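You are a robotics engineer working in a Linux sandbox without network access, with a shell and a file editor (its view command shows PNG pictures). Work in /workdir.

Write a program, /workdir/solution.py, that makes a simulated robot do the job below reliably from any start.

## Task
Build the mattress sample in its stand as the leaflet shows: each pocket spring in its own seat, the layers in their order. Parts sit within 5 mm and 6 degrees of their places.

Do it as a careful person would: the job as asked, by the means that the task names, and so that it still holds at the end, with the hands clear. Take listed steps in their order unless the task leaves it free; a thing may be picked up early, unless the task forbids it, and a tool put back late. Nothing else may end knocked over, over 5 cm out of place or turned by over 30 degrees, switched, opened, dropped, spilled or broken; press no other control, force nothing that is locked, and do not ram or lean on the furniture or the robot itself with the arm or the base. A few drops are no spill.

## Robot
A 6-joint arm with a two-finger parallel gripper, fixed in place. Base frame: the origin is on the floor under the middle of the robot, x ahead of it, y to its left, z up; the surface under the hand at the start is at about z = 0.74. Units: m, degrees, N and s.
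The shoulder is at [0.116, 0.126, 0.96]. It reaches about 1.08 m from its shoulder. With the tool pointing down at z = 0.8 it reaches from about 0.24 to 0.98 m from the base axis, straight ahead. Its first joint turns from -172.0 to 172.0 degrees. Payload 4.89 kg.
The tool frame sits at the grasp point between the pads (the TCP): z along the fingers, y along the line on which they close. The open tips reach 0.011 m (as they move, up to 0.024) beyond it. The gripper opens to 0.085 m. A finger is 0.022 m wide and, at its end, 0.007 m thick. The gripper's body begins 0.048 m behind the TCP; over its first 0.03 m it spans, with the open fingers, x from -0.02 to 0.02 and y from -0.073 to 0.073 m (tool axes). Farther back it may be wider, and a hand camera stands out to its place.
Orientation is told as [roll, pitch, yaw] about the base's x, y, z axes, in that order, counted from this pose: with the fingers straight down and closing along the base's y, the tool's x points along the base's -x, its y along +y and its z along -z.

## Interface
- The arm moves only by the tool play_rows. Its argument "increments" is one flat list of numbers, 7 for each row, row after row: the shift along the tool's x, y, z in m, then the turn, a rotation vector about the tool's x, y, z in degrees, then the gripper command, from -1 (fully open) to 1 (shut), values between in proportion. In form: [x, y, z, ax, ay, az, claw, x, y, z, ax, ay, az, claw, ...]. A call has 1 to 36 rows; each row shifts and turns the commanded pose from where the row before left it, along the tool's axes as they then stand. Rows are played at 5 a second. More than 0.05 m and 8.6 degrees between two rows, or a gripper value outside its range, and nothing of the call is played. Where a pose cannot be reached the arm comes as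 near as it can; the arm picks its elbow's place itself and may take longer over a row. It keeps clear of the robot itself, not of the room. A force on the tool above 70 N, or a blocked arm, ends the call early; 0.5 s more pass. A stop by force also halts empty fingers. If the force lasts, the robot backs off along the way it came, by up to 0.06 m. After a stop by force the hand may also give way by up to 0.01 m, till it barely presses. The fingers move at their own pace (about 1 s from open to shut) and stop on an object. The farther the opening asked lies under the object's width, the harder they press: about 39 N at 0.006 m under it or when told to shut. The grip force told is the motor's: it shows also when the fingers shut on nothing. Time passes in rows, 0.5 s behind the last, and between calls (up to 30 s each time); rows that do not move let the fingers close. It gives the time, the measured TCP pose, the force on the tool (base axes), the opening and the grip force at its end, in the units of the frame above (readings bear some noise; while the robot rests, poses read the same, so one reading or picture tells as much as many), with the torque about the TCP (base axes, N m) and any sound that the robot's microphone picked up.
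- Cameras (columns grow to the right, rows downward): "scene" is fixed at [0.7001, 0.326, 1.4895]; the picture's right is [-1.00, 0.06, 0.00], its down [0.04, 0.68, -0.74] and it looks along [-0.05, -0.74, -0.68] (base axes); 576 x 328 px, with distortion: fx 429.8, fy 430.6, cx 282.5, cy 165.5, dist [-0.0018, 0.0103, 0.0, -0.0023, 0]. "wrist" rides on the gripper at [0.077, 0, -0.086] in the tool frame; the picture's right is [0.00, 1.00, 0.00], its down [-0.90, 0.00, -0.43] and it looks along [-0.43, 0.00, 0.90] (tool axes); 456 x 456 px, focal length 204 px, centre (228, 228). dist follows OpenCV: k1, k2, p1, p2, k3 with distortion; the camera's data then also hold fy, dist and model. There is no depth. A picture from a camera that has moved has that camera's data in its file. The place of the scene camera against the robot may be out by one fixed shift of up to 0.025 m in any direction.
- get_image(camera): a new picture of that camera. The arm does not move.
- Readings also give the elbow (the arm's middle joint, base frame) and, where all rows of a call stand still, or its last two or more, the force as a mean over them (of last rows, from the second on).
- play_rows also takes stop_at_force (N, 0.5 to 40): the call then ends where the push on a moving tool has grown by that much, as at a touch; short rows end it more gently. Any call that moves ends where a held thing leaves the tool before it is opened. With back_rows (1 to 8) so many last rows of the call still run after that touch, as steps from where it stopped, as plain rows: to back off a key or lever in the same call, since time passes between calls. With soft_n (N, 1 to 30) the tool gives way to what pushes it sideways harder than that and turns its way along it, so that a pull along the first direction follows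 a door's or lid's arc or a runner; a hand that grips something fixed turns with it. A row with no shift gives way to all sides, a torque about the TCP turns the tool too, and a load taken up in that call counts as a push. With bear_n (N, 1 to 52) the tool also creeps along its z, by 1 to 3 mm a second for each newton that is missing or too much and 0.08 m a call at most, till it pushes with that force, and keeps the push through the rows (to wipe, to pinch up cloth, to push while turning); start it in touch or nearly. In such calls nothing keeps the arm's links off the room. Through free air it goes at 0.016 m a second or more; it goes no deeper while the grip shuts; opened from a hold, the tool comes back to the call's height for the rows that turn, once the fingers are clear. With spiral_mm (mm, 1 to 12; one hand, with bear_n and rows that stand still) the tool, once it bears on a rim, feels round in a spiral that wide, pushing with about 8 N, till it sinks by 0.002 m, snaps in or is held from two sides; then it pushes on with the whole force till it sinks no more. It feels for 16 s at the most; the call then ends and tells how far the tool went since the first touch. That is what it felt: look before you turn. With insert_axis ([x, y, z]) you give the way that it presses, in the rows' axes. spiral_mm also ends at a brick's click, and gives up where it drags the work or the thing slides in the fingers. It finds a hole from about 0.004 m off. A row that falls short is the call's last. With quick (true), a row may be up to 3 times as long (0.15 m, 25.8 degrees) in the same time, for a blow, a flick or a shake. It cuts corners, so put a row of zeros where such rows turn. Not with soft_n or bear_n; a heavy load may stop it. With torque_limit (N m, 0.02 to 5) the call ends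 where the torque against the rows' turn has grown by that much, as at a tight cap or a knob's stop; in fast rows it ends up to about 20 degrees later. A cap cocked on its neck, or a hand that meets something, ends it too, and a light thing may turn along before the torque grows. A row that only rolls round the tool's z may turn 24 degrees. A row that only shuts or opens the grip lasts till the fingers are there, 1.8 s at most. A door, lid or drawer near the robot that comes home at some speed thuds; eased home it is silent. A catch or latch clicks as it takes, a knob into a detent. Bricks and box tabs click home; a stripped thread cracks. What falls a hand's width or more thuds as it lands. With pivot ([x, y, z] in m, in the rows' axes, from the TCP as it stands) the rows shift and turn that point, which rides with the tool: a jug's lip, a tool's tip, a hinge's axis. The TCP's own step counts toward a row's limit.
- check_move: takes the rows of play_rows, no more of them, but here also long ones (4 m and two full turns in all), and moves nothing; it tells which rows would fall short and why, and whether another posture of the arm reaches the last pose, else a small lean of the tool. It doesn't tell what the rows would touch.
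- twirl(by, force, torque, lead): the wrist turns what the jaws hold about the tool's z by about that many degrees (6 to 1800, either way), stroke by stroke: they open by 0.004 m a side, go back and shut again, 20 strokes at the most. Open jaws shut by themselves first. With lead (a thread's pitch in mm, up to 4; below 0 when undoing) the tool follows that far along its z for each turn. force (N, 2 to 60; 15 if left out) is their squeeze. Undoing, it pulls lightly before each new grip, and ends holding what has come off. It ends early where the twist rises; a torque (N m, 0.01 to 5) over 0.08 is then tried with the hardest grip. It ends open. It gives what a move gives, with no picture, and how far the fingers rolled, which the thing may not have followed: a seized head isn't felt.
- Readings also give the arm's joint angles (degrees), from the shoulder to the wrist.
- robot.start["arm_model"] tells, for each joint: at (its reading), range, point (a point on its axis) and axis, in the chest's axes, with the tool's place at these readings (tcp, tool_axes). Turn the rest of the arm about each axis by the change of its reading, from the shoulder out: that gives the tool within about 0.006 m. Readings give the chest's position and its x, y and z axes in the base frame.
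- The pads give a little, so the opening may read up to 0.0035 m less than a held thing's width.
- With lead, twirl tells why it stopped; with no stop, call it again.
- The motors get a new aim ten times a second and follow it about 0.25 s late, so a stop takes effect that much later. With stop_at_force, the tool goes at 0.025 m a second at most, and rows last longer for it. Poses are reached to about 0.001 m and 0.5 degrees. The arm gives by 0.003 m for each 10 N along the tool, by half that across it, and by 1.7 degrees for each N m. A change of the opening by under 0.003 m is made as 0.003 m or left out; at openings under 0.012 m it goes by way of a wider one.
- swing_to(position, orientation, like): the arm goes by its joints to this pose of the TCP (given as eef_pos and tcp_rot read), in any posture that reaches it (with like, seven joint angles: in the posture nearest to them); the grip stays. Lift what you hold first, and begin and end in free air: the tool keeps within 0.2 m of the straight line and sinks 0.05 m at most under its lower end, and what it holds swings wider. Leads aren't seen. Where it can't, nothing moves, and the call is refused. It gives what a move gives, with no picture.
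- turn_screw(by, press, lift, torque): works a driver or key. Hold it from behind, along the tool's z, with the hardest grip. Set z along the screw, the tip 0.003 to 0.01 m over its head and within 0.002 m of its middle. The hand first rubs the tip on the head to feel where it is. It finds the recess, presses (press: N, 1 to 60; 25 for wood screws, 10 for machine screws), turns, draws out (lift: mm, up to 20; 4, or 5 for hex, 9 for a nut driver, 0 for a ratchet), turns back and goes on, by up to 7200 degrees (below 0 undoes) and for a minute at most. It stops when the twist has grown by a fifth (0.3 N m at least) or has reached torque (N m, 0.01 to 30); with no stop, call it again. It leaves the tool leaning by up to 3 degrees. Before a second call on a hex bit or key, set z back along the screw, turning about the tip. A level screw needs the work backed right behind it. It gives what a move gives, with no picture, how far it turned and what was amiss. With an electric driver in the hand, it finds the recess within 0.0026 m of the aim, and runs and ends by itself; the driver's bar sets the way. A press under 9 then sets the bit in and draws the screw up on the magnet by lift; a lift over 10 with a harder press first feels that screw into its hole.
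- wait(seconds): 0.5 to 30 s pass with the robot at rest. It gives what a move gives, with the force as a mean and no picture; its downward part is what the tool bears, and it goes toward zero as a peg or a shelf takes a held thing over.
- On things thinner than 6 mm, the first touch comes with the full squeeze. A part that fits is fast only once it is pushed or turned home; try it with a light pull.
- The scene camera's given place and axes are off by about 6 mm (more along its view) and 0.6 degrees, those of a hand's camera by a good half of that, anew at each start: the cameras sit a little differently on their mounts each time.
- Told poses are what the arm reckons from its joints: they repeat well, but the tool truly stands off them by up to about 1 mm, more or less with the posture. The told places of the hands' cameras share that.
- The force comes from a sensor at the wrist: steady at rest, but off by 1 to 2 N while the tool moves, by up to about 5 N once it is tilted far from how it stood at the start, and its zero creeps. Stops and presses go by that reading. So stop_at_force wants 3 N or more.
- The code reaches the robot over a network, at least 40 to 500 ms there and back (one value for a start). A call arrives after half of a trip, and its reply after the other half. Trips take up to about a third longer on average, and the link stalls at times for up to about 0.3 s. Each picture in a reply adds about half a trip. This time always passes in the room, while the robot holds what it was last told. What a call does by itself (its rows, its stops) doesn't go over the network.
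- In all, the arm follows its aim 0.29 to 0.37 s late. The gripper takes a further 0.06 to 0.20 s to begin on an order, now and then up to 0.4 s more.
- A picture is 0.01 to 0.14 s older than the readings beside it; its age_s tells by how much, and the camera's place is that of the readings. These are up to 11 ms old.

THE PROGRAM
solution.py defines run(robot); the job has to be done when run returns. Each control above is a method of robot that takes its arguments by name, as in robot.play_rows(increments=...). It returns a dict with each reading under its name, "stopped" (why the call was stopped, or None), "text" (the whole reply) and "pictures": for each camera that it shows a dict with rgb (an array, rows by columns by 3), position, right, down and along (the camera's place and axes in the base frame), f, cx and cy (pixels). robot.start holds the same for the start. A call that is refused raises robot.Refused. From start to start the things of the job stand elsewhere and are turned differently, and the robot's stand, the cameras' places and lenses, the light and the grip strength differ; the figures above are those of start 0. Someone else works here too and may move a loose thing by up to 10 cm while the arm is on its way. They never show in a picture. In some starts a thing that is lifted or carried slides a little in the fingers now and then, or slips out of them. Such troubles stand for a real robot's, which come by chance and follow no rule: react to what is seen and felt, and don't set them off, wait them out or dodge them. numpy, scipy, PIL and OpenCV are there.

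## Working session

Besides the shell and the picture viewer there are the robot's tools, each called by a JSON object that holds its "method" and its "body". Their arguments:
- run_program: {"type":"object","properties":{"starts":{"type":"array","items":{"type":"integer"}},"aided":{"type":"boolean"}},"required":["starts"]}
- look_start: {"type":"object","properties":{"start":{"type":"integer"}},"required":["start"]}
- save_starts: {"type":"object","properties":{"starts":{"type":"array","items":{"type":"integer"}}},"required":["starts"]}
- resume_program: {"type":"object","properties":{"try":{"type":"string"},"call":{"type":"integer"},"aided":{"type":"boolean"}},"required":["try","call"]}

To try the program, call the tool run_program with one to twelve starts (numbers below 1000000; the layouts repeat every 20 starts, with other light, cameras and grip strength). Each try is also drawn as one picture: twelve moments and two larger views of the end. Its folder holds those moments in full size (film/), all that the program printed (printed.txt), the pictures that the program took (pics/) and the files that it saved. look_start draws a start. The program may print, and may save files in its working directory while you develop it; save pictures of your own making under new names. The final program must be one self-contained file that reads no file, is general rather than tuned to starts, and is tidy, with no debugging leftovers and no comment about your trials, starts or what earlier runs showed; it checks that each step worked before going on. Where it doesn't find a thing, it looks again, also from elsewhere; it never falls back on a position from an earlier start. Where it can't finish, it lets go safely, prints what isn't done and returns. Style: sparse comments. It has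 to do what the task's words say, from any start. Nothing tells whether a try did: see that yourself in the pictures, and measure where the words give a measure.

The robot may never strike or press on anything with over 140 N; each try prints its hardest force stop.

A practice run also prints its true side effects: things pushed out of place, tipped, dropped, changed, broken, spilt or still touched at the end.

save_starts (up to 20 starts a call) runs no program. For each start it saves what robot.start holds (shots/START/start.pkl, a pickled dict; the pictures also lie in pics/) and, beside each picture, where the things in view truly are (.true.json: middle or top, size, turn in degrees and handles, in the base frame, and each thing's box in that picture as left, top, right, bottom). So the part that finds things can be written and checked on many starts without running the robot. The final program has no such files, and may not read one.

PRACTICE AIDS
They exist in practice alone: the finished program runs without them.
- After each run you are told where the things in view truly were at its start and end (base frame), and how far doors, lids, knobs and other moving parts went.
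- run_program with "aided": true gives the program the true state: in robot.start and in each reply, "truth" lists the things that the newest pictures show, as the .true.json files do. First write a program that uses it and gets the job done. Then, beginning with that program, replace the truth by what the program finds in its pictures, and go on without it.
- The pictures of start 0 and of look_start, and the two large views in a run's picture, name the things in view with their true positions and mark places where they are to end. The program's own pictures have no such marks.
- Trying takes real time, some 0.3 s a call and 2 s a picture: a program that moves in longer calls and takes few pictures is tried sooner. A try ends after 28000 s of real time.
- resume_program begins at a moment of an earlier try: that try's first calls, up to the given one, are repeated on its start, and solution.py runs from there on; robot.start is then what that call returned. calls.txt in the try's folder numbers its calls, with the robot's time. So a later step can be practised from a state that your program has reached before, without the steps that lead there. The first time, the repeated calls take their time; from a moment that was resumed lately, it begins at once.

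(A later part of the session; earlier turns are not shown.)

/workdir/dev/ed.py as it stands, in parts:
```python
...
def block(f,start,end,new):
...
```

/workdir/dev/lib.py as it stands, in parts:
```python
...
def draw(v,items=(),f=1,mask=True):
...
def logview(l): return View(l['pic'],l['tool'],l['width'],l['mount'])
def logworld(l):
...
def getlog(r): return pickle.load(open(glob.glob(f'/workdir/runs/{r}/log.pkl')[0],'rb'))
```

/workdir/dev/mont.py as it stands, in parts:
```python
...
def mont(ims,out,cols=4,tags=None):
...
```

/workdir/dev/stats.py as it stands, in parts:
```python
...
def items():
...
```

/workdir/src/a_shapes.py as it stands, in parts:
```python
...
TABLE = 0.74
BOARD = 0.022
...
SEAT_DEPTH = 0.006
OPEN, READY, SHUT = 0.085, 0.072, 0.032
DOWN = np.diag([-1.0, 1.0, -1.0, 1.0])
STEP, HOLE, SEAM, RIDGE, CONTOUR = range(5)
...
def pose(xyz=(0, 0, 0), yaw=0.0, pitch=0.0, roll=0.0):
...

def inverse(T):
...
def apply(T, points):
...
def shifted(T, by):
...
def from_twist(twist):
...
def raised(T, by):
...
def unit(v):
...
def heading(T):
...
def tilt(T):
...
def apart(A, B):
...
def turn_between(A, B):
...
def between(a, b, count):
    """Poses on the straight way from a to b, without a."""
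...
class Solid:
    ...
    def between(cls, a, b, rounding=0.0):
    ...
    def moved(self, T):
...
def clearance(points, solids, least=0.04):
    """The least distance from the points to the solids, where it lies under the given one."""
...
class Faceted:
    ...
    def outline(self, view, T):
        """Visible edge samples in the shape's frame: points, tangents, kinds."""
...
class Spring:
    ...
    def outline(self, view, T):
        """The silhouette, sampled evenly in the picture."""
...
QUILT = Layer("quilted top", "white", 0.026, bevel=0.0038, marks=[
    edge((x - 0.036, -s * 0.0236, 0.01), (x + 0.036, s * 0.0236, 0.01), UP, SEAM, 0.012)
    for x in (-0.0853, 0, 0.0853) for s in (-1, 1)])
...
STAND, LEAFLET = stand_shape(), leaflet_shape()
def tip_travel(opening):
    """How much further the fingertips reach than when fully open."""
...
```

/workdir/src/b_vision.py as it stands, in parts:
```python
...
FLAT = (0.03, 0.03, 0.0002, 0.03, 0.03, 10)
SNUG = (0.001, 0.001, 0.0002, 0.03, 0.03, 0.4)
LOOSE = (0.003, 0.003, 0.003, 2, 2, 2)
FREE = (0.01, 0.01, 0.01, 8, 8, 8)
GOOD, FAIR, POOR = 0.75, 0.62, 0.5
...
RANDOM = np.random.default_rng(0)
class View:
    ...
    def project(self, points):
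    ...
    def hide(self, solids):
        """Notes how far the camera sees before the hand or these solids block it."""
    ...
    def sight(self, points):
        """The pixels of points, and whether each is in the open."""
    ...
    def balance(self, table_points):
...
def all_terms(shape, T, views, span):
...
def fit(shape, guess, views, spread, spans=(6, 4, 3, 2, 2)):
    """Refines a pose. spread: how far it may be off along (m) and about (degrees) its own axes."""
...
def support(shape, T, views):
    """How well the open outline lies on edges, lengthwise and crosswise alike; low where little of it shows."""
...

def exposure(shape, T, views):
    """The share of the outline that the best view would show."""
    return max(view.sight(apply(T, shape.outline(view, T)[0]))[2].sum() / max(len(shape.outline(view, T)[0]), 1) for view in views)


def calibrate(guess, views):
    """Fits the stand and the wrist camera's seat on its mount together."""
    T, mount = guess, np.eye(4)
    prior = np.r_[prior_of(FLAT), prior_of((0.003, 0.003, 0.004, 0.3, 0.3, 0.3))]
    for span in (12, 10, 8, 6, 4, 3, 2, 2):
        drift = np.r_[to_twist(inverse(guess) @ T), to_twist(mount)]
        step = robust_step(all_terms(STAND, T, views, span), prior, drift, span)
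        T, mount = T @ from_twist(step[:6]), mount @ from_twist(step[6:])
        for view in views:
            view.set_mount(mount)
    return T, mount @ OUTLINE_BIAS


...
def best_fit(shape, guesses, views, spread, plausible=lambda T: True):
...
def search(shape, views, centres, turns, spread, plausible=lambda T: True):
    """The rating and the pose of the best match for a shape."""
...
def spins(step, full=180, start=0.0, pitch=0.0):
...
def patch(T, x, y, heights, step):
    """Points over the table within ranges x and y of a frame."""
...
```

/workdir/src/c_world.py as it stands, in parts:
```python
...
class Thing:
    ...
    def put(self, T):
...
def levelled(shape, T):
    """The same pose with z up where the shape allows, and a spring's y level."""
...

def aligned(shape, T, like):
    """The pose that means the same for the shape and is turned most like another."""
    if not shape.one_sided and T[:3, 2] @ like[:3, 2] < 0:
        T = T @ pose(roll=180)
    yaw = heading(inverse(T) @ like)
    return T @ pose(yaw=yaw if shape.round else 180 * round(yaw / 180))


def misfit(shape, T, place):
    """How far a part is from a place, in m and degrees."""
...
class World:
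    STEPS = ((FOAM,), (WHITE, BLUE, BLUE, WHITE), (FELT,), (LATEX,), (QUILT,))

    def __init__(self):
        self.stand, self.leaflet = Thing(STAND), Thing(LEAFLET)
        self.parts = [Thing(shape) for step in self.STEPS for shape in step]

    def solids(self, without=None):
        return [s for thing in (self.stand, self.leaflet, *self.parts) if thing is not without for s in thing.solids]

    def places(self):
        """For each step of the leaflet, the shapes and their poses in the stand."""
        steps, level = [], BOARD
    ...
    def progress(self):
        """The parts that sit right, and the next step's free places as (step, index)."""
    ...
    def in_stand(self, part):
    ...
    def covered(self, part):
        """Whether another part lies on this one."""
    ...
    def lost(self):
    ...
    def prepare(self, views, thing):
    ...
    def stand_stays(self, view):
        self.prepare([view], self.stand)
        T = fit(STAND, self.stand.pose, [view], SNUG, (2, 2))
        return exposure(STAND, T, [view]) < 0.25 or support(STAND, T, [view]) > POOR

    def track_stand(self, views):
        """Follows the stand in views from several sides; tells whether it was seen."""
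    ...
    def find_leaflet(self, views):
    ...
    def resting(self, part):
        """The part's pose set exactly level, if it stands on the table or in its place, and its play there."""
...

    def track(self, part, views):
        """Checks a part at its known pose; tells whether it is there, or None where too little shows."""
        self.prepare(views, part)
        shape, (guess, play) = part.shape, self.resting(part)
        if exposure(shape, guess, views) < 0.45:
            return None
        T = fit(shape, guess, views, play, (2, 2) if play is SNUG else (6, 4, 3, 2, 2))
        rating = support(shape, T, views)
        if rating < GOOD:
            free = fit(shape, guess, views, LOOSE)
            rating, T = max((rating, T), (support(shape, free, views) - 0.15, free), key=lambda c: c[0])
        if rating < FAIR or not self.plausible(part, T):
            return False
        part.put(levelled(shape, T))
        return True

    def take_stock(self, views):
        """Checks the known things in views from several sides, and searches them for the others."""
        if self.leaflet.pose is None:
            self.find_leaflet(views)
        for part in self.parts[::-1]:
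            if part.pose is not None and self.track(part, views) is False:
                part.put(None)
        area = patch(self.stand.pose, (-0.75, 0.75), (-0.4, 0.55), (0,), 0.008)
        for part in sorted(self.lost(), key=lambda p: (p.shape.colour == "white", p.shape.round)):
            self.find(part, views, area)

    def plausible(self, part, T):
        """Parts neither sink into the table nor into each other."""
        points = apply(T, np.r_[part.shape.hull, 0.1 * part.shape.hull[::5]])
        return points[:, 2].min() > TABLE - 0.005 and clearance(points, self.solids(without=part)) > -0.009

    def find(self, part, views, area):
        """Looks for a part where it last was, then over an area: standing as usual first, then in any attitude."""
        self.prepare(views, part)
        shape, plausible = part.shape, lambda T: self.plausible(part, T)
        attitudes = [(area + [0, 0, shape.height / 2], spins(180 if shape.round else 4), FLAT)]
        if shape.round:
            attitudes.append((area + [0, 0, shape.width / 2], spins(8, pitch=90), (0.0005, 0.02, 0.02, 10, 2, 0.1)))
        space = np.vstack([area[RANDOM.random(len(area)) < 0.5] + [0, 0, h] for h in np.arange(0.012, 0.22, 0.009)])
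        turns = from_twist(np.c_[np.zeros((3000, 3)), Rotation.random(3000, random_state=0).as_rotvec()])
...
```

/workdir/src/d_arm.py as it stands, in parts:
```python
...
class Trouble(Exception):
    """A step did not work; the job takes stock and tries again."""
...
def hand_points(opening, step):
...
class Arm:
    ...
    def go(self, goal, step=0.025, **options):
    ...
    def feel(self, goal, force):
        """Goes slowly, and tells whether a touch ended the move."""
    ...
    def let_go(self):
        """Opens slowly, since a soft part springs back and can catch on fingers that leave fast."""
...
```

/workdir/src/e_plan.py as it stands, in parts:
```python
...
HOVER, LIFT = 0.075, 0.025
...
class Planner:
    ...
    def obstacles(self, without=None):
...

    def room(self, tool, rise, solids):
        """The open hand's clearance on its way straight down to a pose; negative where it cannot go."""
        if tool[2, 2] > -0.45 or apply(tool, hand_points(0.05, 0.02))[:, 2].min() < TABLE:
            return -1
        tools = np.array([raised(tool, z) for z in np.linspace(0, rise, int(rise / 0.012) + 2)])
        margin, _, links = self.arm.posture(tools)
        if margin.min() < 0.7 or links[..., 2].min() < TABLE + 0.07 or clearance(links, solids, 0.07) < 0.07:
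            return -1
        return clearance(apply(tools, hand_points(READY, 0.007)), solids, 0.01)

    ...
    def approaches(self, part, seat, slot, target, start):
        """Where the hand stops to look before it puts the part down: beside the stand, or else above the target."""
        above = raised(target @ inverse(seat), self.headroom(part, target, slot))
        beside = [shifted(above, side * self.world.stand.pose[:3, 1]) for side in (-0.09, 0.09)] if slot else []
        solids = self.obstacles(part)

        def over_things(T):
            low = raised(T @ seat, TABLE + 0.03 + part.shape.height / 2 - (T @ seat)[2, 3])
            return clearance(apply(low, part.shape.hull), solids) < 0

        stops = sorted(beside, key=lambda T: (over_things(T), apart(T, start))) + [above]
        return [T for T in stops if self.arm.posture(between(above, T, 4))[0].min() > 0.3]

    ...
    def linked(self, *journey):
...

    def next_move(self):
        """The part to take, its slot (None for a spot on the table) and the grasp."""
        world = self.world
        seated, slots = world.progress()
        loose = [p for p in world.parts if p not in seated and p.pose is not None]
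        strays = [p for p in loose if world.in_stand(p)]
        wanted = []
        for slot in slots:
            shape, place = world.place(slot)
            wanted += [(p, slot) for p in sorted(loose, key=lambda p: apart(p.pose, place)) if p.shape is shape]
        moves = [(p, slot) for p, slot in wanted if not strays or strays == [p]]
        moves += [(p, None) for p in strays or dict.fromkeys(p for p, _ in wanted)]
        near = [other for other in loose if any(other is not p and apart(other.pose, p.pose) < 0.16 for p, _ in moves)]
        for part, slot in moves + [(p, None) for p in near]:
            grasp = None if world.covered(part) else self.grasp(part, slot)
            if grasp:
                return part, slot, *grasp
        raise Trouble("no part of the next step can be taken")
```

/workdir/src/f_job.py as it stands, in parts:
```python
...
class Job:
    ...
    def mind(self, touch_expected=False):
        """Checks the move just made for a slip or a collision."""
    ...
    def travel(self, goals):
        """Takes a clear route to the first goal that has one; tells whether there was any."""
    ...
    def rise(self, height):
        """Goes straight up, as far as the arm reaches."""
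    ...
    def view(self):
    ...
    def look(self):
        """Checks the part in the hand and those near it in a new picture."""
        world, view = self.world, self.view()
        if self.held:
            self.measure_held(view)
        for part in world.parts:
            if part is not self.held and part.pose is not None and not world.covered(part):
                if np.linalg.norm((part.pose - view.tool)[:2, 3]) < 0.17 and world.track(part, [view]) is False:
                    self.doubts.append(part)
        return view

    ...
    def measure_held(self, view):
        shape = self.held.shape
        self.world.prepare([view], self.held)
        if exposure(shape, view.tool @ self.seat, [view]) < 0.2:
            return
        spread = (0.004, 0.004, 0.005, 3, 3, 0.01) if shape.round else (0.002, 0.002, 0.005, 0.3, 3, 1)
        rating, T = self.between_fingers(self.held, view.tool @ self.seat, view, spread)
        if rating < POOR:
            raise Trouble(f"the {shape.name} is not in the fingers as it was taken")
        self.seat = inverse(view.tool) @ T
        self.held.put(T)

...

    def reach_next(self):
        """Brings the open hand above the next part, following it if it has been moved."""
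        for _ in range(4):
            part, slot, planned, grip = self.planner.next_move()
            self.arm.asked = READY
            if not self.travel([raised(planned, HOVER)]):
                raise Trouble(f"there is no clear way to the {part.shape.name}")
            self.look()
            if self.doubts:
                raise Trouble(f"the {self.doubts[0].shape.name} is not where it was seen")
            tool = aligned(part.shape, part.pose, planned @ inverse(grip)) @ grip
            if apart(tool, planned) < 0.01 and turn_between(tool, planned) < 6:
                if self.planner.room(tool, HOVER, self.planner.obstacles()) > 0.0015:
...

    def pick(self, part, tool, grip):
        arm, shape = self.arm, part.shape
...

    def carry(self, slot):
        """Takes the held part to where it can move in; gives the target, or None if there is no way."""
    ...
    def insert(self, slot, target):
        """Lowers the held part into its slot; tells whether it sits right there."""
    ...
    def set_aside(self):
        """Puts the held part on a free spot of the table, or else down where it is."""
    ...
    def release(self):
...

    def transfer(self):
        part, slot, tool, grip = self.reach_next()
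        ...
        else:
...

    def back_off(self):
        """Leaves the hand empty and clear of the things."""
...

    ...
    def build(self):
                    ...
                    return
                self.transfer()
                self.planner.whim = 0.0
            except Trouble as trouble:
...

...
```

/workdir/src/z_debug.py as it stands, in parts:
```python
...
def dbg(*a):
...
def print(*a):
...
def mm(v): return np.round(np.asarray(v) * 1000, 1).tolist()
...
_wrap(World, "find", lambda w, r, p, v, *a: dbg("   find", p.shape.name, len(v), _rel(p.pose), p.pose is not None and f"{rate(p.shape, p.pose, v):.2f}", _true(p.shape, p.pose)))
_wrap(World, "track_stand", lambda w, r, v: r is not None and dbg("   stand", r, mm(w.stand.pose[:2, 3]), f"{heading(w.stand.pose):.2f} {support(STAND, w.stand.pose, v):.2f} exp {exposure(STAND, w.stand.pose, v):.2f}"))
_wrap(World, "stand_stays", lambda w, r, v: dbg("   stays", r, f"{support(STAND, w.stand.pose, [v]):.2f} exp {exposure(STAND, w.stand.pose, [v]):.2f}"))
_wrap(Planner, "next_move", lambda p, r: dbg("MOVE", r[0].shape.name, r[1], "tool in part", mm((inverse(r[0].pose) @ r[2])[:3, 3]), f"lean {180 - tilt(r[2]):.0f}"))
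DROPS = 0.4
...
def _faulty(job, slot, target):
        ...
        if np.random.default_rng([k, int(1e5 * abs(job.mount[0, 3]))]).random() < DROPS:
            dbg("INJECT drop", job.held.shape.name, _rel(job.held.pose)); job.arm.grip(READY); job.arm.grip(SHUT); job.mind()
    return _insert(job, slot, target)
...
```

```bash
cd /workdir && for s in 12 19 5 16 7 1; do echo "== $s"; grep -A16 "INJECT drop [bql]" runs/020_start$s/debug.txt | grep -E "INJECT|find|track|pic" | cut -c1-150 | grep -v views_of | head -9; done; python3 - <<'E'
from dev.lib import *
for s in (12,19,5,16,7,1):
    L=getlog(f'020_start{s}')
    print(s,[i for i,l in enumerate(L) if l['tag'].startswith('<listcomp') and not L[i-1]['tag'].startswith('<listcomp')][:12], L[3]['tag'])
E
```

```text
== 12
INJECT drop base foam [0.8, -87.5, 216.0] yaw 0.2 tilt 0.2
   find base foam 5 [0.8, -91.0, 10.8] yaw -179.8 tilt 0.2 0.92 err [1.3, -1.2, -0.1] tilt 0
== 19
INJECT drop base foam [0.8, -91.1, 216.0] yaw -0.1 tilt 0.4
   find base foam 5 [2.6, -92.7, 12.2] yaw 179.6 tilt 0.1 0.92 err [0.2, -0.8, -0.8] tilt 0
== 5
INJECT drop base foam [0.2, 90.0, 215.6] yaw -0.0 tilt 0.1
   find base foam 5 [-0.5, 69.5, 27.6] yaw -178.5 tilt 138.3 0.78 err [-0.6, -0.3, 0.5] tilt 137
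== 16
INJECT drop latex layer [-1.1, 90.3, 217.0] yaw -179.8 tilt 0.1
   track felt pad False [-0.1, 0.4, 147.9] yaw 179.9 tilt 0.1 0.53 err [0.4, -0.8, -1.5] tilt 0
   track white spring False [82.3, -0.1, 91.3] yaw 74.2 tilt 0.1 0.13 err [0.7, 0.7, -0.1] tilt 0
   track blue spring False [-25.7, 0.3, 91.3] yaw 123.3 tilt 0.1 0.16 err [0.8, 0.1, -0.1] tilt 0
   track blue spring False [27.8, 0.8, 91.2] yaw 35.9 tilt 0.1 0.12 err [1.2, 0.6, -0.2] tilt 0
   track white spring False [-79.6, -2.0, 91.2] yaw 61.4 tilt 0.1 0.07 err [1.8, -1.3, -0.1] tilt 0
   track base foam False [0.8, -0.7, 33.9] yaw -0.2 tilt 0.1 0.14 err [0.3, -1.0, -1.5] tilt 0
   find base foam 5 None False 
   find felt pad 5 [-0.6, 0.3, 146.4] yaw 179.8 tilt 4.1 0.51 err [-0.1, -0.8, -3.0] tilt 0
== 7
INJECT drop blue spring [-26.9, 89.9, 211.5] yaw -179.8 tilt 0.1
   find blue spring 5 [-26.4, 89.1, 49.6] yaw 176.6 tilt 0.1 0.94 err [-0.9, -0.5, 0.7] tilt 0
INJECT drop blue spring [27.3, 89.0, 210.8] yaw -180.0 tilt 0.0
   find blue spring 5 [28.4, 88.8, 49.0] yaw -168.9 tilt 0.1 0.92 err [-1.3, -0.8, 0.3] tilt 0
INJECT drop quilted top [0.3, 91.0, 214.8] yaw 179.8 tilt 0.3
   track felt pad False [-0.5, -0.5, 147.9] yaw 0.1 tilt 0.1 0.07 err [-1.0, -0.3, 1.3] tilt 0
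   find felt pad 5 None False 
   find quilted top 5 [1.8, 90.6, 12.1] yaw 178.3 tilt 0.1 0.90 err [-1.1, -0.5, 0.4] tilt 0
   find felt pad 6 None False 
== 1
INJECT drop blue spring [27.3, 89.1, 211.0] yaw -179.9 tilt 0.1
   find blue spring 5 [27.6, 89.5, 49.1] yaw -55.7 tilt 0.0 0.93 err [-0.5, 0.5, 0.2] tilt 0
INJECT drop quilted top [0.4, 90.1, 216.2] yaw 179.7 tilt 0.0
   find quilted top 5 [3.5, 91.0, 11.9] yaw 179.6 tilt 0.1 0.95 err [0.5, 0.8, -0.0] tilt 0
12 [] views_of<survey
19 [] views_of<survey
5 [] views_of<survey
16 [] views_of<survey
7 [] views_of<survey
1 [] views_of<survey
```

```bash
cd /workdir && cat > dev/t_findstats.py <<'E'
import re,glob,sys,numpy as np
good={};bad=[]
for f in sum([glob.glob(f'runs/{g}/debug.txt') for g in sys.argv[1:]],[]):
    for l in open(f):
        m=re.match(r'   find (\w+ \w+) (\d+) \[(.*?)\] yaw (\S+) tilt (\S+) (\S+) err \[(.*?)\] tilt (\d+)',l)
        if m:
            e=np.linalg.norm(eval(m[7]));r=float(m[6])
            if e<5 and abs(float(m[5])-int(m[8]))<6 or e<5 and abs(180-float(m[5])-int(m[8]))<6: good.setdefault(m[1],[]).append(r)
            else: bad.append((r,m[1],m[3],m[5],round(e),m[8],f[5:-10]))
for k,v in good.items(): print(k,len(v),sorted(v)[:12])
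for b in sorted(bad,reverse=True)[:25]: print(b)
E
python3 dev/t_findstats.py '010_*' '013_*' '020_*'; grep -n "pic\|INJECT drop la" runs/020_start16/debug.txt | grep -A6 "INJECT" | cut -c1-80
```

```text
base foam 30 [0.78, 0.8, 0.84, 0.84, 0.86, 0.87, 0.88, 0.88, 0.89, 0.89, 0.89, 0.9]
felt pad 31 [0.51, 0.51, 0.59, 0.84, 0.88, 0.9, 0.9, 0.91, 0.91, 0.92, 0.92, 0.92]
latex layer 28 [0.81, 0.82, 0.86, 0.86, 0.87, 0.89, 0.9, 0.9, 0.9, 0.91, 0.91, 0.91]
blue spring 66 [0.83, 0.88, 0.89, 0.89, 0.9, 0.9, 0.9, 0.9, 0.91, 0.91, 0.92, 0.92]
quilted top 29 [0.79, 0.8, 0.8, 0.82, 0.83, 0.84, 0.86, 0.88, 0.89, 0.89, 0.9, 0.9]
white spring 65 [0.65, 0.73, 0.81, 0.81, 0.87, 0.87, 0.88, 0.89, 0.89, 0.89, 0.89, 0.9]
(0.79, 'base foam', '-373.2, -307.5, 98.2', '150.8', 489, '0', '020_start7')
(0.76, 'blue spring', '-11.8, 4.8, 52.6', '73.7', 42, '0', '020_start16')
(0.68, 'blue spring', '-15.1, 6.1, 58.1', '78.7', 34, '0', '020_start1')
(0.67, 'base foam', '-115.0, 470.4, 137.1', '176.1', 474, '96', '013_start12')
(0.65, 'white spring', '-780.2, 457.0, 48.3', '0.1', 836, '0', '020_start7')
(0.65, 'white spring', '-770.1, 450.4, 52.0', '0.1', 824, '0', '020_start16')
(0.64, 'base foam', '-19.9, -26.4, 96.1', '112.8', 69, '0', '020_start16')
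(0.63, 'latex layer', '37.6, 56.4, 38.3', '9.3', 17, '90', '020_start16')
(0.62, 'white spring', '-771.0, 451.0, 51.3', '0.1', 825, '0', '020_start16')
(0.62, 'white spring', '-765.4, 442.0, 49.2', '0.0', 816, '0', '020_start1')
(0.61, 'base foam', '-125.4, 515.1, 94.3', '178.2', 524, '96', '013_start12')
(0.6, 'white spring', '-772.9, 451.8, 51.9', '0.5', 827, '0', '020_start16')
(0.6, 'base foam', '122.1, -351.6, 88.6', '115.5', 376, '0', '020_start1')
(0.59, 'blue spring', '-647.1, 39.5, 23.7', '87.0', 571, '0', '020_start7')
(0.58, 'white spring', '-656.4, 365.6, 129.8', '56.5', 683, '0', '020_start7')
(0.58, 'blue spring', '-646.9, 40.0, 23.1', '89.4', 571, '0', '020_start7')
(0.57, 'white spring', '-75.2, 4.0, 51.8', '0.1', 41, '0', '020_start16')
(0.55, 'blue spring', '-673.8, 63.9, 26.3', '88.2', 599, '0', '020_start16')
(0.54, 'blue spring', '-673.9, 63.5, 26.4', '85.6', 599, '0', '020_start1')
(0.52, 'base foam', '122.7, -264.7, 148.4', '43.8', 313, '0', '020_start1')
(0.52, 'base foam', '122.5, -264.4, 148.8', '43.8', 313, '0', '020_start1')
(0.51, 'white spring', '-722.5, 415.5, 78.6', '61.1', 764, '0', '020_start7')
(0.45, 'felt pad', '-639.2, 290.4, 92.3', '82.8', 703, '0', '020_start1')
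(0.4, 'blue spring', '-675.0, 96.0, 22.3', '88.1', 605, '0', '020_start1')
(0.0, 'felt pad', '-569.2, 212.6, 239.5', '60.6', 615, '0', '020_start7')
264:INJECT drop latex layer [-1.1, 90.3, 217.0] yaw -179.8 tilt 0.1
267: pic 55 call 221 t 516.1 ['views_of', 'survey'] z 1.049 w 0.0724 f 0.1 cam [
268: pic 56 call 224 t 521.6 ['views_of', 'survey'] z 1.049 w 0.0724 f 0.0 cam [
269: pic 57 call 227 t 527.2 ['views_of', 'survey'] z 1.049 w 0.0724 f 0.0 cam [
270: pic 58 call 230 t 533.1 ['views_of', 'survey'] z 1.049 w 0.0724 f 0.0 cam [
271: pic 59 call 233 t 542.5 ['views_of', 'survey'] z 1.050 w 0.0724 f 0.0 cam [
286: pic 60 call 236 t 564.8 ['views_of', 'survey'] z 1.049 w 0.0724 f 0.0 cam [
```

```bash
cd /workdir && cat > dev/show1.py <<'E'
from dev.lib import *
# usage: show1 run idx... (draws the poses known at the first picture)
L=getlog(sys.argv[1]);ims=[];idx=[int(i) for i in sys.argv[2:]];P=L[idx[0]]['poses']
for i in idx:
    v=logview(L[i]);v.hide([]);im=draw(v,[],1,False)
    for k,(s,T) in enumerate(zip(ALL,P)):
        if T is None: continue
        v.hide([x.moved(U) for j,(u,U) in enumerate(zip(ALL,P)) if j!=k and U is not None for x in u.solids])
        p=apply(T,s.outline(v,T)[0]);uv=v.project(p)[0][v.sight(p)[2]]
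        for q in uv: cv2.circle(im,tuple(int(x) for x in np.rint(q*16)),8,(0,0,255),-1,cv2.LINE_AA,4)
    ims.append(cv2.resize(im[40:340,50:400],None,fx=1.5,fy=1.5))
mont(ims,'pics/w.png',min(3,len(ims)),tags=[f"{i}" for i in idx])
E
python3 -m dev.show1 020_start16 55 56 57 58 59
```

```text
(no output)
```

View /workdir/pics/w.png

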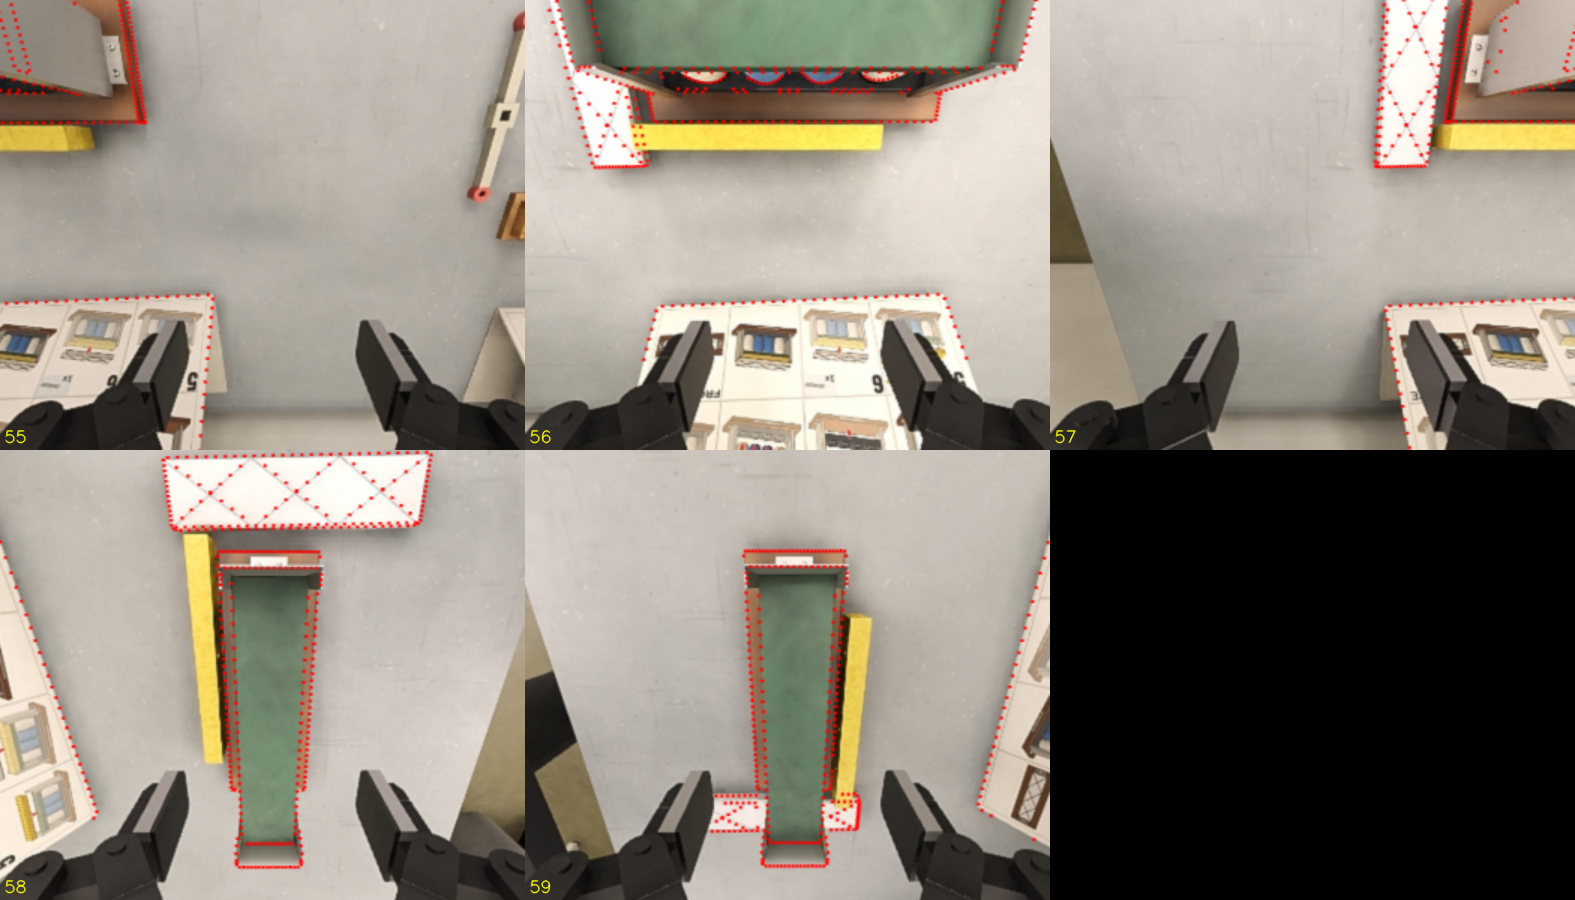

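```bash
cd /workdir && cp -r src src_bak1 && python3 - <<'E'
from dev.ed import *
block(C,"    def track(self, part, views):",None,'''    def track(self, part, views):
        """Checks a part at its known pose; tells whether it is there, or None where too little shows."""
        self.prepare(views, part)
        shape, (guess, play) = part.shape, self.resting(part)
        views = [view for view in views if exposure(shape, guess, view) >= 0.45]
        if not views or self.covered(part):
            return None
        T = fit(shape, guess, views, play, (2, 2) if play is SNUG else (6, 4, 3, 2, 2))
        rating = support(shape, T, views)
        if rating < GOOD:
            free = fit(shape, guess, views, LOOSE)
            rating, T = max((rating, T), (support(shape, free, views) - 0.15, free), key=lambda c: c[0])
        if rating < (POOR if play is SNUG else FAIR) or not self.plausible(part, T):
            return False
        part.put(levelled(shape, T))
        return True

    def take_stock(self, views):
        """Checks the known things in views from several sides, and searches them for the others."""
        if self.leaflet.pose is None:
            self.find_leaflet(views)
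        for inside in (False, True):
            # What has fallen on the stand has to be known before the parts under it are judged.
            for part in self.parts[::-1]:
                if part.pose is not None and self.in_stand(part) == inside and self.track(part, views) is False:
                    part.put(None)
                    if inside:
                        self.find(part, views)
            for part in [] if inside else sorted(self.lost(), key=lambda p: (p.shape.colour == "white", p.shape.round)):
                self.find(part, views)

    def plausible(self, part, T):
        """Parts stay in the work area, and neither float nor sink into the table or each other."""
        x, y = (inverse(self.stand.pose) @ T)[:2, 3]
        points = apply(T, np.r_[part.shape.hull, 0.1 * part.shape.hull[::5]])
        height, gap = points[:, 2].min() - TABLE, clearance(points, self.solids(without=part))
        inside = self.AREA[0][0] < x < self.AREA[0][1] and self.AREA[1][0] < y < self.AREA[1][1]
        return inside and height > -0.005 and gap > -0.009 and min(height, gap) < 0.008

    def find(self, part, views):
        """Looks for a part where it last was, then all over: standing as usual first, then in any attitude."""
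        self.prepare(views, part)
        shape, plausible = part.shape, lambda T: self.plausible(part, T)
        area = patch(self.stand.pose, *self.AREA, (0,), 0.008)
        space = np.vstack([area[RANDOM.random(len(area)) < 0.5] + [0, 0, h] for h in np.arange(0.012, 0.22, 0.009)])
        turns = from_twist(np.c_[np.zeros((3000, 3)), Rotation.random(3000, random_state=0).as_rotvec()])
        if shape.round:
            usual, fallen = (spins(180), FLAT), (spins(8, pitch=90), (0.0005, 0.02, 0.02, 10, 2, 0.1))
        else:
            usual, fallen = (spins(4), FLAT), (spins(4) @ pose(roll=90), (0.03, 0.0005, 0.03, 1, 10, 0.03))
        best = best_fit(shape, [] if part.last_seen is None else [part.last_seen], views, LOOSE, plausible)
        for centres, (turns, spread), doubt in ((area + [0, 0, shape.height / 2], usual, 0),
                                                (area + [0, 0, shape.width / 2], fallen, 0.05), (space, (turns, FREE), 0.12)):
            rating, T = search(shape, views, centres, turns, spread, plausible)
            best = max(best, (rating - doubt, T), key=lambda c: c[0])
            if best[0] > GOOD:
                break
        part.put(levelled(shape, right_side(shape, best[1], views)) if best[0] > POOR else None)
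''')
sub(C,"(QUILT,))\n\n    def __init__","(QUILT,))\n    AREA = ((-0.56, 0.62), (-0.35, 0.42))\n\n    def __init__")
sub(C,"exposure(STAND, T, [view])","exposure(STAND, T, view)")
sub(F,"exposure(shape, view.tool @ self.seat, [view])","exposure(shape, view.tool @ self.seat, view)")
sub(F,"if part is not self.held and part.pose is not None and not world.covered(part):","if part is not self.held and part.pose is not None:")
sub(Z,"exposure(STAND, w.stand.pose, v):.2f}\"))\n_wrap(World, \"stand_stays\"","exposure(STAND, w.stand.pose, v[0]):.2f}\"))\n_wrap(World, \"stand_stays\"")
sub(Z,"exposure(STAND, w.stand.pose, [v])","exposure(STAND, w.stand.pose, v)")
block(B,"def exposure(","def calibrate(",'''def exposure(shape, T, view):
    """The share of the outline that the view would show."""
    points = apply(T, shape.outline(view, T)[0])
    return view.sight(points)[2].sum() / max(len(points), 1)


def marking(shape, T, views):
    marks = copy(shape)
    marks.edges = shape.edges[shape.edges[:, 12] != STEP]
    offset, weight = all_terms(marks, T, views, 2)[:2]
    return (weight * np.exp(-(offset / 1.4) ** 2)).mean() if len(offset) > 15 else 0.4


def right_side(shape, T, views):
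    """Turns a pose over where the marks of a one-sided layer show better so."""
    return max(T, T @ pose(roll=180), key=lambda T: marking(shape, T, views)) if shape.one_sided else T


''')
E
cat > dev/t_stock.py <<'E'
from dev.lib import *
from multiprocessing import Pool
# replays every survey (first five views) of the given runs
def job(a):
    r,i=a;L=getlog(r);j=i
    while j<len(L) and j<i+5 and L[j]['tag'].startswith('views_of'): j+=1
    M=[l['mount'] for l in L if l['mount'] is not None][0]
    W=logworld(L[i]);V=[View(l['pic'],l['tool'],l['width'],M) for l in L[i:j]]
    if L[i]['mount'] is None: W.stand.put(L[j]['poses'][0])
    for k,p in enumerate(W.parts):
        if p.pose is None:
            p.last_seen=next((l['poses'][k+2] for l in L[i::-1] if l['poses'][k+2] is not None),None)
    for v in V: W.balance(v)
    t0=time.time();ok=W.track_stand(V);W.take_stock(V);out=[]
    tr={}
    for l in L[i:j]:
        for t in l['truth'] or []: tr[(t['name'],tuple(np.round(t['centre'],2)))]=t
    for p in W.parts:
        ts=[t for t in tr.values() if t['name']==p.shape.name or p.shape.round and 'pocket' in t['name']]
        if p.pose is None: out.append(p.shape.name+' LOST');continue
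        if not ts: continue
        t=min(ts,key=lambda t:np.linalg.norm(t['centre']-p.pose[:3,3]));e=np.linalg.norm(t['centre']-p.pose[:3,3])*1000
        dt=abs(tilt(p.pose)-t['tilt']) if p.shape.one_sided else min(abs(tilt(p.pose)-t['tilt']),abs(180-tilt(p.pose)-t['tilt']))
        W.prepare(V,p)
        mk=f" mk {marking(p.shape,p.pose,V):.2f}/{marking(p.shape,p.pose@pose(roll=180),V):.2f}" if p.shape.one_sided and not W.in_stand(p) else ''
        if e>4 or dt>5 or t['tilt']>5 or (mk and 'mk' in sys.argv): out.append(f"{p.shape.name} e{e:.0f} tilt {tilt(p.pose):.0f}/{t['tilt']}{mk}")
    return f"{r} {i} {ok} seated {len(W.progress()[0])} {time.time()-t0:.0f}s "+'; '.join(out)
jobs=[]
for g in sys.argv[2:]:
    for d in sorted(glob.glob('runs/'+g)):
        r=d[5:]
        try: L=getlog(r)
        except Exception: continue
        st=[i for i,l in enumerate(L) if l['tag'].startswith('views_of') and not L[i-1]['tag'].startswith('views_of')]
        jobs+=[(r,i) for i in st[:int(sys.argv[1])]]
with Pool(6) as P:
    for o in P.imap(job,jobs): print(o)
E
nproc; OMP_NUM_THREADS=1 python3 -m dev.t_stock 4 '020_*' 013_start12 013_start19 mk
```

```text
2
020_start1 2 True seated 0 21s base foam e1 tilt 0/0 mk 0.95/0.40; quilted top e1 tilt 0/0 mk 0.95/0.40
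020_start1 14 True seated 1 4s quilted top e0 tilt 0/0 mk 0.96/0.40
020_start1 33 True seated 3 3s quilted top e1 tilt 0/0 mk 0.95/0.40
020_start1 62 True seated 7 5s quilted top e1 tilt 0/0 mk 0.97/0.40
020_start12 1 True seated 0 21s base foam e2 tilt 0/0 mk 0.89/0.40; quilted top e2 tilt 0/0 mk 0.94/0.40
020_start12 8 True seated 0 5s base foam e2 tilt 0/0 mk 0.95/0.40; quilted top e2 tilt 0/0 mk 0.94/0.40
020_start16 1 True seated 0 20s base foam e2 tilt 0/0 mk 0.90/0.40; quilted top e2 tilt 0/0 mk 0.96/0.40
020_start16 19 True seated 2 3s quilted top e1 tilt 0/0 mk 0.92/0.40
020_start16 25 True seated 2 3s quilted top e1 tilt 0/0 mk 0.93/0.40
020_start16 55 True seated 6 11s latex layer e2 tilt 90/90; quilted top e1 tilt 0/0 mk 0.91/0.40
020_start19 1 True seated 0 20s base foam e2 tilt 0/0 mk 0.91/0.40; quilted top e2 tilt 0/0 mk 0.92/0.40
020_start19 8 True seated 0 5s base foam e1 tilt 0/0 mk 0.94/0.40; quilted top e1 tilt 0/0 mk 0.91/0.40
020_start5 1 True seated 0 20s base foam e0 tilt 0/0 mk 0.89/0.40; quilted top e0 tilt 0/0 mk 0.68/0.40
020_start5 8 True seated 0 17s base foam LOST; quilted top e0 tilt 0/0 mk 0.68/0.40
020_start5 21 True seated 0 2s base foam e1 tilt 138/138 mk 0.40/0.06; quilted top e0 tilt 0/0 mk 0.70/0.40
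020_start7 1 True seated 0 20s base foam e2 tilt 0/0 mk 0.94/0.40; quilted top e1 tilt 0/0 mk 0.66/0.40
020_start7 13 True seated 1 3s quilted top e1 tilt 0/0 mk 0.83/0.40
020_start7 26 True seated 2 3s quilted top e1 tilt 0/0 mk 0.74/0.40
020_start7 45 True seated 3 3s quilted top e1 tilt 0/0 mk 0.55/0.40
013_start12 1 True seated 0 20s base foam e2 tilt 0/0 mk 0.88/0.40; quilted top e2 tilt 0/0 mk 0.94/0.40
013_start12 11 False seated 0 22s base foam LOST; quilted top e2 tilt 0/0 mk 0.96/0.40
013_start12 17 True seated 0 23s base foam LOST; blue spring e78 tilt 20/0; latex layer e110 tilt 0/0; quilted top e145 tilt 45/0 mk 0.40/0.40
013_start12 23 True seated 0 19s base foam LOST; blue spring e78 tilt 21/0; quilted top LOST
013_start19 1 True seated 0 17s base foam e1 tilt 0/0 mk 0.93/0.40; quilted top e1 tilt 0/0 mk 0.98/0.40
013_start19 31 True seated 4 5s white spring e1 tilt 90/90; quilted top e1 tilt 0/0 mk 0.93/0.40
013_start19 53 True seated 4 1s white spring e2 tilt 90/90; quilted top e1 tilt 0/0 mk 0.94/0.40
```

```bash
cd /workdir && python3 - <<'E'
from dev.ed import *
sub(B,"if len(offset) > 15 else 0.4","if len(offset) > 15 else 0.25")
block(C,"    def find(self, part, views):",None,'''    def find(self, part, views):
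        """Looks for a part where it last was, then all over: standing as usual first, then in any attitude."""
        self.prepare(views, part)
        shape, plausible = part.shape, lambda T: self.plausible(part, T)
        area = patch(self.stand.pose, *self.AREA, (0,), 0.008)
        space = np.vstack([area[RANDOM.random(len(area)) < 0.5] + [0, 0, h] for h in np.arange(0.012, 0.22, 0.009)])
        turns = from_twist(np.c_[np.zeros((3000, 3)), Rotation.random(3000, random_state=0).as_rotvec()])
        if shape.round:
            usual, fallen = (spins(180), FLAT), (spins(8, pitch=90), (0.0005, 0.02, 0.02, 10, 2, 0.1))
        else:
            usual, fallen = (spins(4), FLAT), (spins(4) @ pose(roll=90), (0.03, 0.0005, 0.03, 1, 10, 0.03))
        stages = [(0, area + [0, 0, shape.height / 2], *usual), (0.05, area + [0, 0, shape.width / 2], *fallen)]
        best = (0, None)
        if part.last_seen is not None:
            best = best_fit(shape, [part.last_seen], views, LOOSE, plausible)
            stages.append((0.12, space[np.linalg.norm((space - part.last_seen[:3, 3])[:, :2], axis=1) < 0.1], turns, FREE))
        for doubt, *where in stages + [(0.12, space, turns, FREE)]:
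            rating, T = search(shape, views, *where, plausible)
            best = max(best, (rating - doubt, T), key=lambda c: c[0])
            if best[0] > GOOD - doubt:
                break
        part.put(levelled(shape, right_side(shape, best[1], views)) if best[0] > POOR else None)
''')

sub(A,"OPEN, READY, SHUT = 0.085, 0.072, 0.032","OPEN, READY, SHUT, POINTED = 0.085, 0.072, 0.032, 0.014")
sub(E,'''    def room(self, tool, rise, solids):
        """The open hand's clearance on its way straight down to a pose; negative where it cannot go."""''','''    def room(self, tool, rise, solids, opening=READY):
        """The hand's clearance on its way straight down to a pose; negative where it cannot go."""''')
sub(E,"hand_points(READY, 0.007)), solids, 0.01)","hand_points(opening, 0.007)), solids, 0.01)")
sub(E,"for side in (-0.09, 0.09)] if slot else []","for side in (-0.13, 0.13)] if slot else []")
block(E,"    def next_move(self):",None,'''    def takeable(self, part, changes):
        """Whether a part could be taken if some parts lay as given."""
        before = {other: other.pose for other in changes}
        for other, T in changes.items():
            other.put(T)
        grasp = self.grasp(part, None)
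        for other, T in before.items():
            other.put(T)
        return bool(grasp)

    def shoves(self, part):
        """Pushes through a part's middle, as direction, length, height of the fingertips and the pose it should end in."""
        shape, T = part.shape, part.pose
        if on_edge(shape, T):
            for top in (1,) if shape.one_sided else (1, -1):
                way = unit(-top * T[:3, 2] * [1, 1, 0])
                yield way, 0.035, 0.038, pose(T[:3, 3] * [1, 1, 0] + 0.04 * way + [0, 0, TABLE + BOARD + shape.height / 2], heading(T))
        ways = [unit(s * axis * [1, 1, 0]) for axis in T[:3, :3].T if abs(axis[2]) < 0.7 for s in (-1, 1)]
        for length, way, height in product((0.04, 0.07, 0.1, 0.13), ways, (0.004, 0.012, BOARD + 0.005)):
            yield way, length, height, shifted(T, length * way)

    def shove(self, part):
        """The first and last pose of the shut fingers for a push after which a part can be taken, or None."""
        solids, points = self.obstacles(part), apply(part.pose, part.shape.hull)
        gap = min(clearance(points, solids), 0) - 0.003
        for way, length, height, end in self.shoves(part):
            behind = points[np.abs(points[:, 2] - TABLE - height - 0.012) < 0.016] - part.pose[:3, 3]
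            if not len(behind) or clearance(apply(between(part.pose, end, 4)[-3:], part.shape.hull), solids) < gap:
                continue
            tip = part.pose[:3, 3] * [1, 1, 0] + ((behind @ way).min() - 0.024) * way + [0, 0, TABLE + height]
            toppled = on_edge(part.shape, part.pose) and not on_edge(part.shape, end)
            for lean, spin in product((0, 15, 30), (180, 0, 90, -90)):
                first = pose(tip, np.degrees(np.arctan2(way[1], way[0])), -lean) @ pose(yaw=spin) @ DOWN
                first = first @ pose((0, 0, -0.011 - tip_travel(POINTED))) @ pose((0, 0, -0.011 * np.sin(np.radians(lean))))
                last = shifted(first, (length + 0.012) * way)
                if self.room(first, HOVER, self.obstacles(), POINTED) > 0.004 and self.linked(self.arm.tool, raised(first, HOVER)):
                    if all(self.room(T, HOVER, solids, POINTED) > 0.004 for T in between(first, last, 6)):
                        if toppled or self.takeable(part, {part: end}):
                            return first, last
                        break
        return None

    def agenda(self):
        """The parts to move next with their slots (None for a spot on the table), best first."""
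        world = self.world
        seated, slots = world.progress()
        loose = [p for p in world.parts if p not in seated and p.pose is not None]
        strays = [p for p in loose if world.in_stand(p)]
        wanted = []
        for slot in slots:
            shape, place = world.place(slot)
            wanted += [(p, slot) for p in sorted(loose, key=lambda p: apart(p.pose, place)) if p.shape is shape]
        yield from [(p, slot) for p, slot in wanted if not strays or strays == [p]]
        stuck = strays or list(dict.fromkeys(p for p, _ in wanted))
        yield from [(p, None) for p in stuck]
        for part in stuck:
            near = sorted([p for p in loose if p is not part and apart(p.pose, part.pose) < 0.25],
                          key=lambda p: clearance(apply(part.pose, part.shape.hull), p.solids, 0.2))
            if near and self.takeable(part, dict.fromkeys(near)):
                yield from [(p, None) for p in near]

    def next_move(self):
        """The part to take, its slot and the grasp; or else a part to push, no slot and the push."""
        stuck = []
        for part, slot in self.agenda():
            if not self.world.covered(part):
                grasp = self.grasp(part, slot)
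                if grasp:
                    return part, slot, grasp, None
                stuck.append(part)
        for part in dict.fromkeys(stuck):
            push = self.shove(part)
            if push:
                return part, None, None, push
        raise Trouble("no part of the next step can be taken")
''')
sub(C,"def aligned(shape, T, like):",'''def on_edge(shape, T):
    return not shape.round and abs(T[2, 1]) > 0.9


def aligned(shape, T, like):''')
block(F,"    def reach_next(self):","    def pick(",'''    def hover(self, part, tool):
        """Brings the open hand above a pose at a part, and checks the part from there."""
        self.arm.asked = READY
        if not self.travel([raised(tool, HOVER)]):
            raise Trouble(f"there is no clear way to the {part.shape.name}")
        self.look()
        if self.doubts:
            raise Trouble(f"the {self.doubts[0].shape.name} is not where it was seen")

    def push(self, part, first, last):
        self.arm.grip(POINTED)
        blocked = self.feel(first) or self.feel(last, 6)
        self.go(shifted(self.arm.tool, 0.01 * unit((first - last)[:3, 3])))
        self.rise(self.arm.tool[2, 3] + HOVER)
        self.arm.grip(READY)
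        self.unsure = True
        if blocked:
            raise Trouble(f"the {part.shape.name} could not be pushed clear")

''')
block(F,"    def transfer(self):","    def back_off(",'''    def transfer(self, part, slot, tool, grip):
        self.pick(part, tool, grip)
        target = self.carry(slot) if slot else None
        if target is not None and self.insert(slot, target):
            self.release()
        else:
            self.unsure = bool(slot)
            self.set_aside()
        self.look()

    def advance(self):
        """Makes the next move, following a part that lies a little differently than planned."""
        for _ in range(4):
            part, slot, grasp, push = self.planner.next_move()
            planned = part.pose
            self.hover(part, (grasp or push)[0])
            if misfit(part.shape, part.pose, planned) < (0.004, 0) and push:
                return self.push(part, *push)
            if grasp:
                planned, grip = grasp
                tool = aligned(part.shape, part.pose, planned @ inverse(grip)) @ grip
                if apart(tool, planned) < 0.01 and turn_between(tool, planned) < 6:
                    if self.planner.room(tool, HOVER, self.planner.obstacles()) > 0.0015:
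                        return self.transfer(part, slot, tool, grip)
        raise Trouble("the next part does not stay where it was seen")

''')
sub(F,"""            planned = part.pose
            self.hover(part, (grasp or push)[0])
            if misfit(part.shape, part.pose, planned) < (0.004, 0) and push:
""","""            seen = part.pose
            self.hover(part, (grasp or push)[0])
            if push and apart(part.pose, seen) < 0.005:
""")
sub(F,"                self.transfer()\n","                self.advance()\n")
sub(Z,'''dbg("MOVE", r[0].shape.name, r[1], "tool in part", mm((inverse(r[0].pose) @ r[2])[:3, 3]), f"lean {180 - tilt(r[2]):.0f}"))''',
'''dbg("MOVE" if r[2] else "PUSH", r[0].shape.name, r[1], "tool in part", mm((inverse(r[0].pose) @ (r[2] or r[3])[0])[:3, 3]), f"lean {180 - tilt((r[2] or r[3])[0]):.0f}", r[3] and mm((r[3][1] - r[3][0])[:3, 3] @ p.world.stand.pose[:3, :3]) or ""))''')
sub(Z,"job.arm.grip(READY); job.arm.grip(SHUT); job.mind()","job.arm.let_go(); job.arm.grip(SHUT); job.mind()")
E
cat dev/t_lying.py
```

```text
from dev.t_plan import *
from multiprocessing import Pool
def one(a):
    s,seed=a;rng=np.random.default_rng(seed*100+s)
    st=pickle.load(open(f'shots/{s}/start.pkl','rb'));A=Arm(Rb(st));W=world_of(s);P=Planner(A,W)
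    n=rng.integers(0,4);order=[0,1,2,3,4]
    for p,(sh,T) in list(zip(W.parts,sum(W.places(),[])))[:1+n]: p.put(T)
    part=W.parts[1+n];S=W.stand.pose
    for k in range(500):
        T=S@pose((rng.uniform(-.2,.2),rng.uniform(.07,.12),.0255),yaw=rng.uniform(0,360),pitch=90)
        if clearance(apply(T,part.shape.hull),W.solids(part))>0.001: break
    part.put(levelled(part.shape,T));D=inverse(S)@T
    A.tool=next(P.viewpoints(S[:3,3],heading(S)+90));out=[f'{s} n{n} at {D[0,3]:.2f},{D[1,3]:.2f} ax {np.degrees(np.arctan2(D[1,2],D[0,2]))%180:.0f}:'];t0=time.time()
    for k in range(9):
        if min(W.progress()[1])[0]>1: break
        try: p,slot,tool,g=P.next_move()
        except Trouble: out.append('FAIL');break
        seat=inverse(g)
        opts=sorted(P.landings(p,seat,slot,P.targets(p,slot)),key=lambda o:o[0]+P.wrist_travel(tool,o[1]@g)/300)
        opts=[o for o in opts if any(P.linked(raised(tool,LIFT),x,p,seat) for x in P.approaches(p,seat,slot,o[1],tool))]
        target=opts[0][1]
        if p is part or not slot: out.append('%s%s(lean %.0f>%.0f)'%('S' if p is part else p.shape.colour,'!' if slot else '^' if tilt(target)<10 else '_',180-tilt(tool),180-tilt(target@g)))
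        p.put(levelled(p.shape,target));A.tool=raised(target@g,HOVER)
    else: out.append('LOOP')
    return ' '.join(out)+' %.0fs'%(time.time()-t0)
if __name__=='__main__':
    for r in Pool(2).imap(one,[(s,int(k)) for k in sys.argv[1:] for s in range(0,20,2) for s in [s+int(k)%2]]): print(r,flush=True)
```

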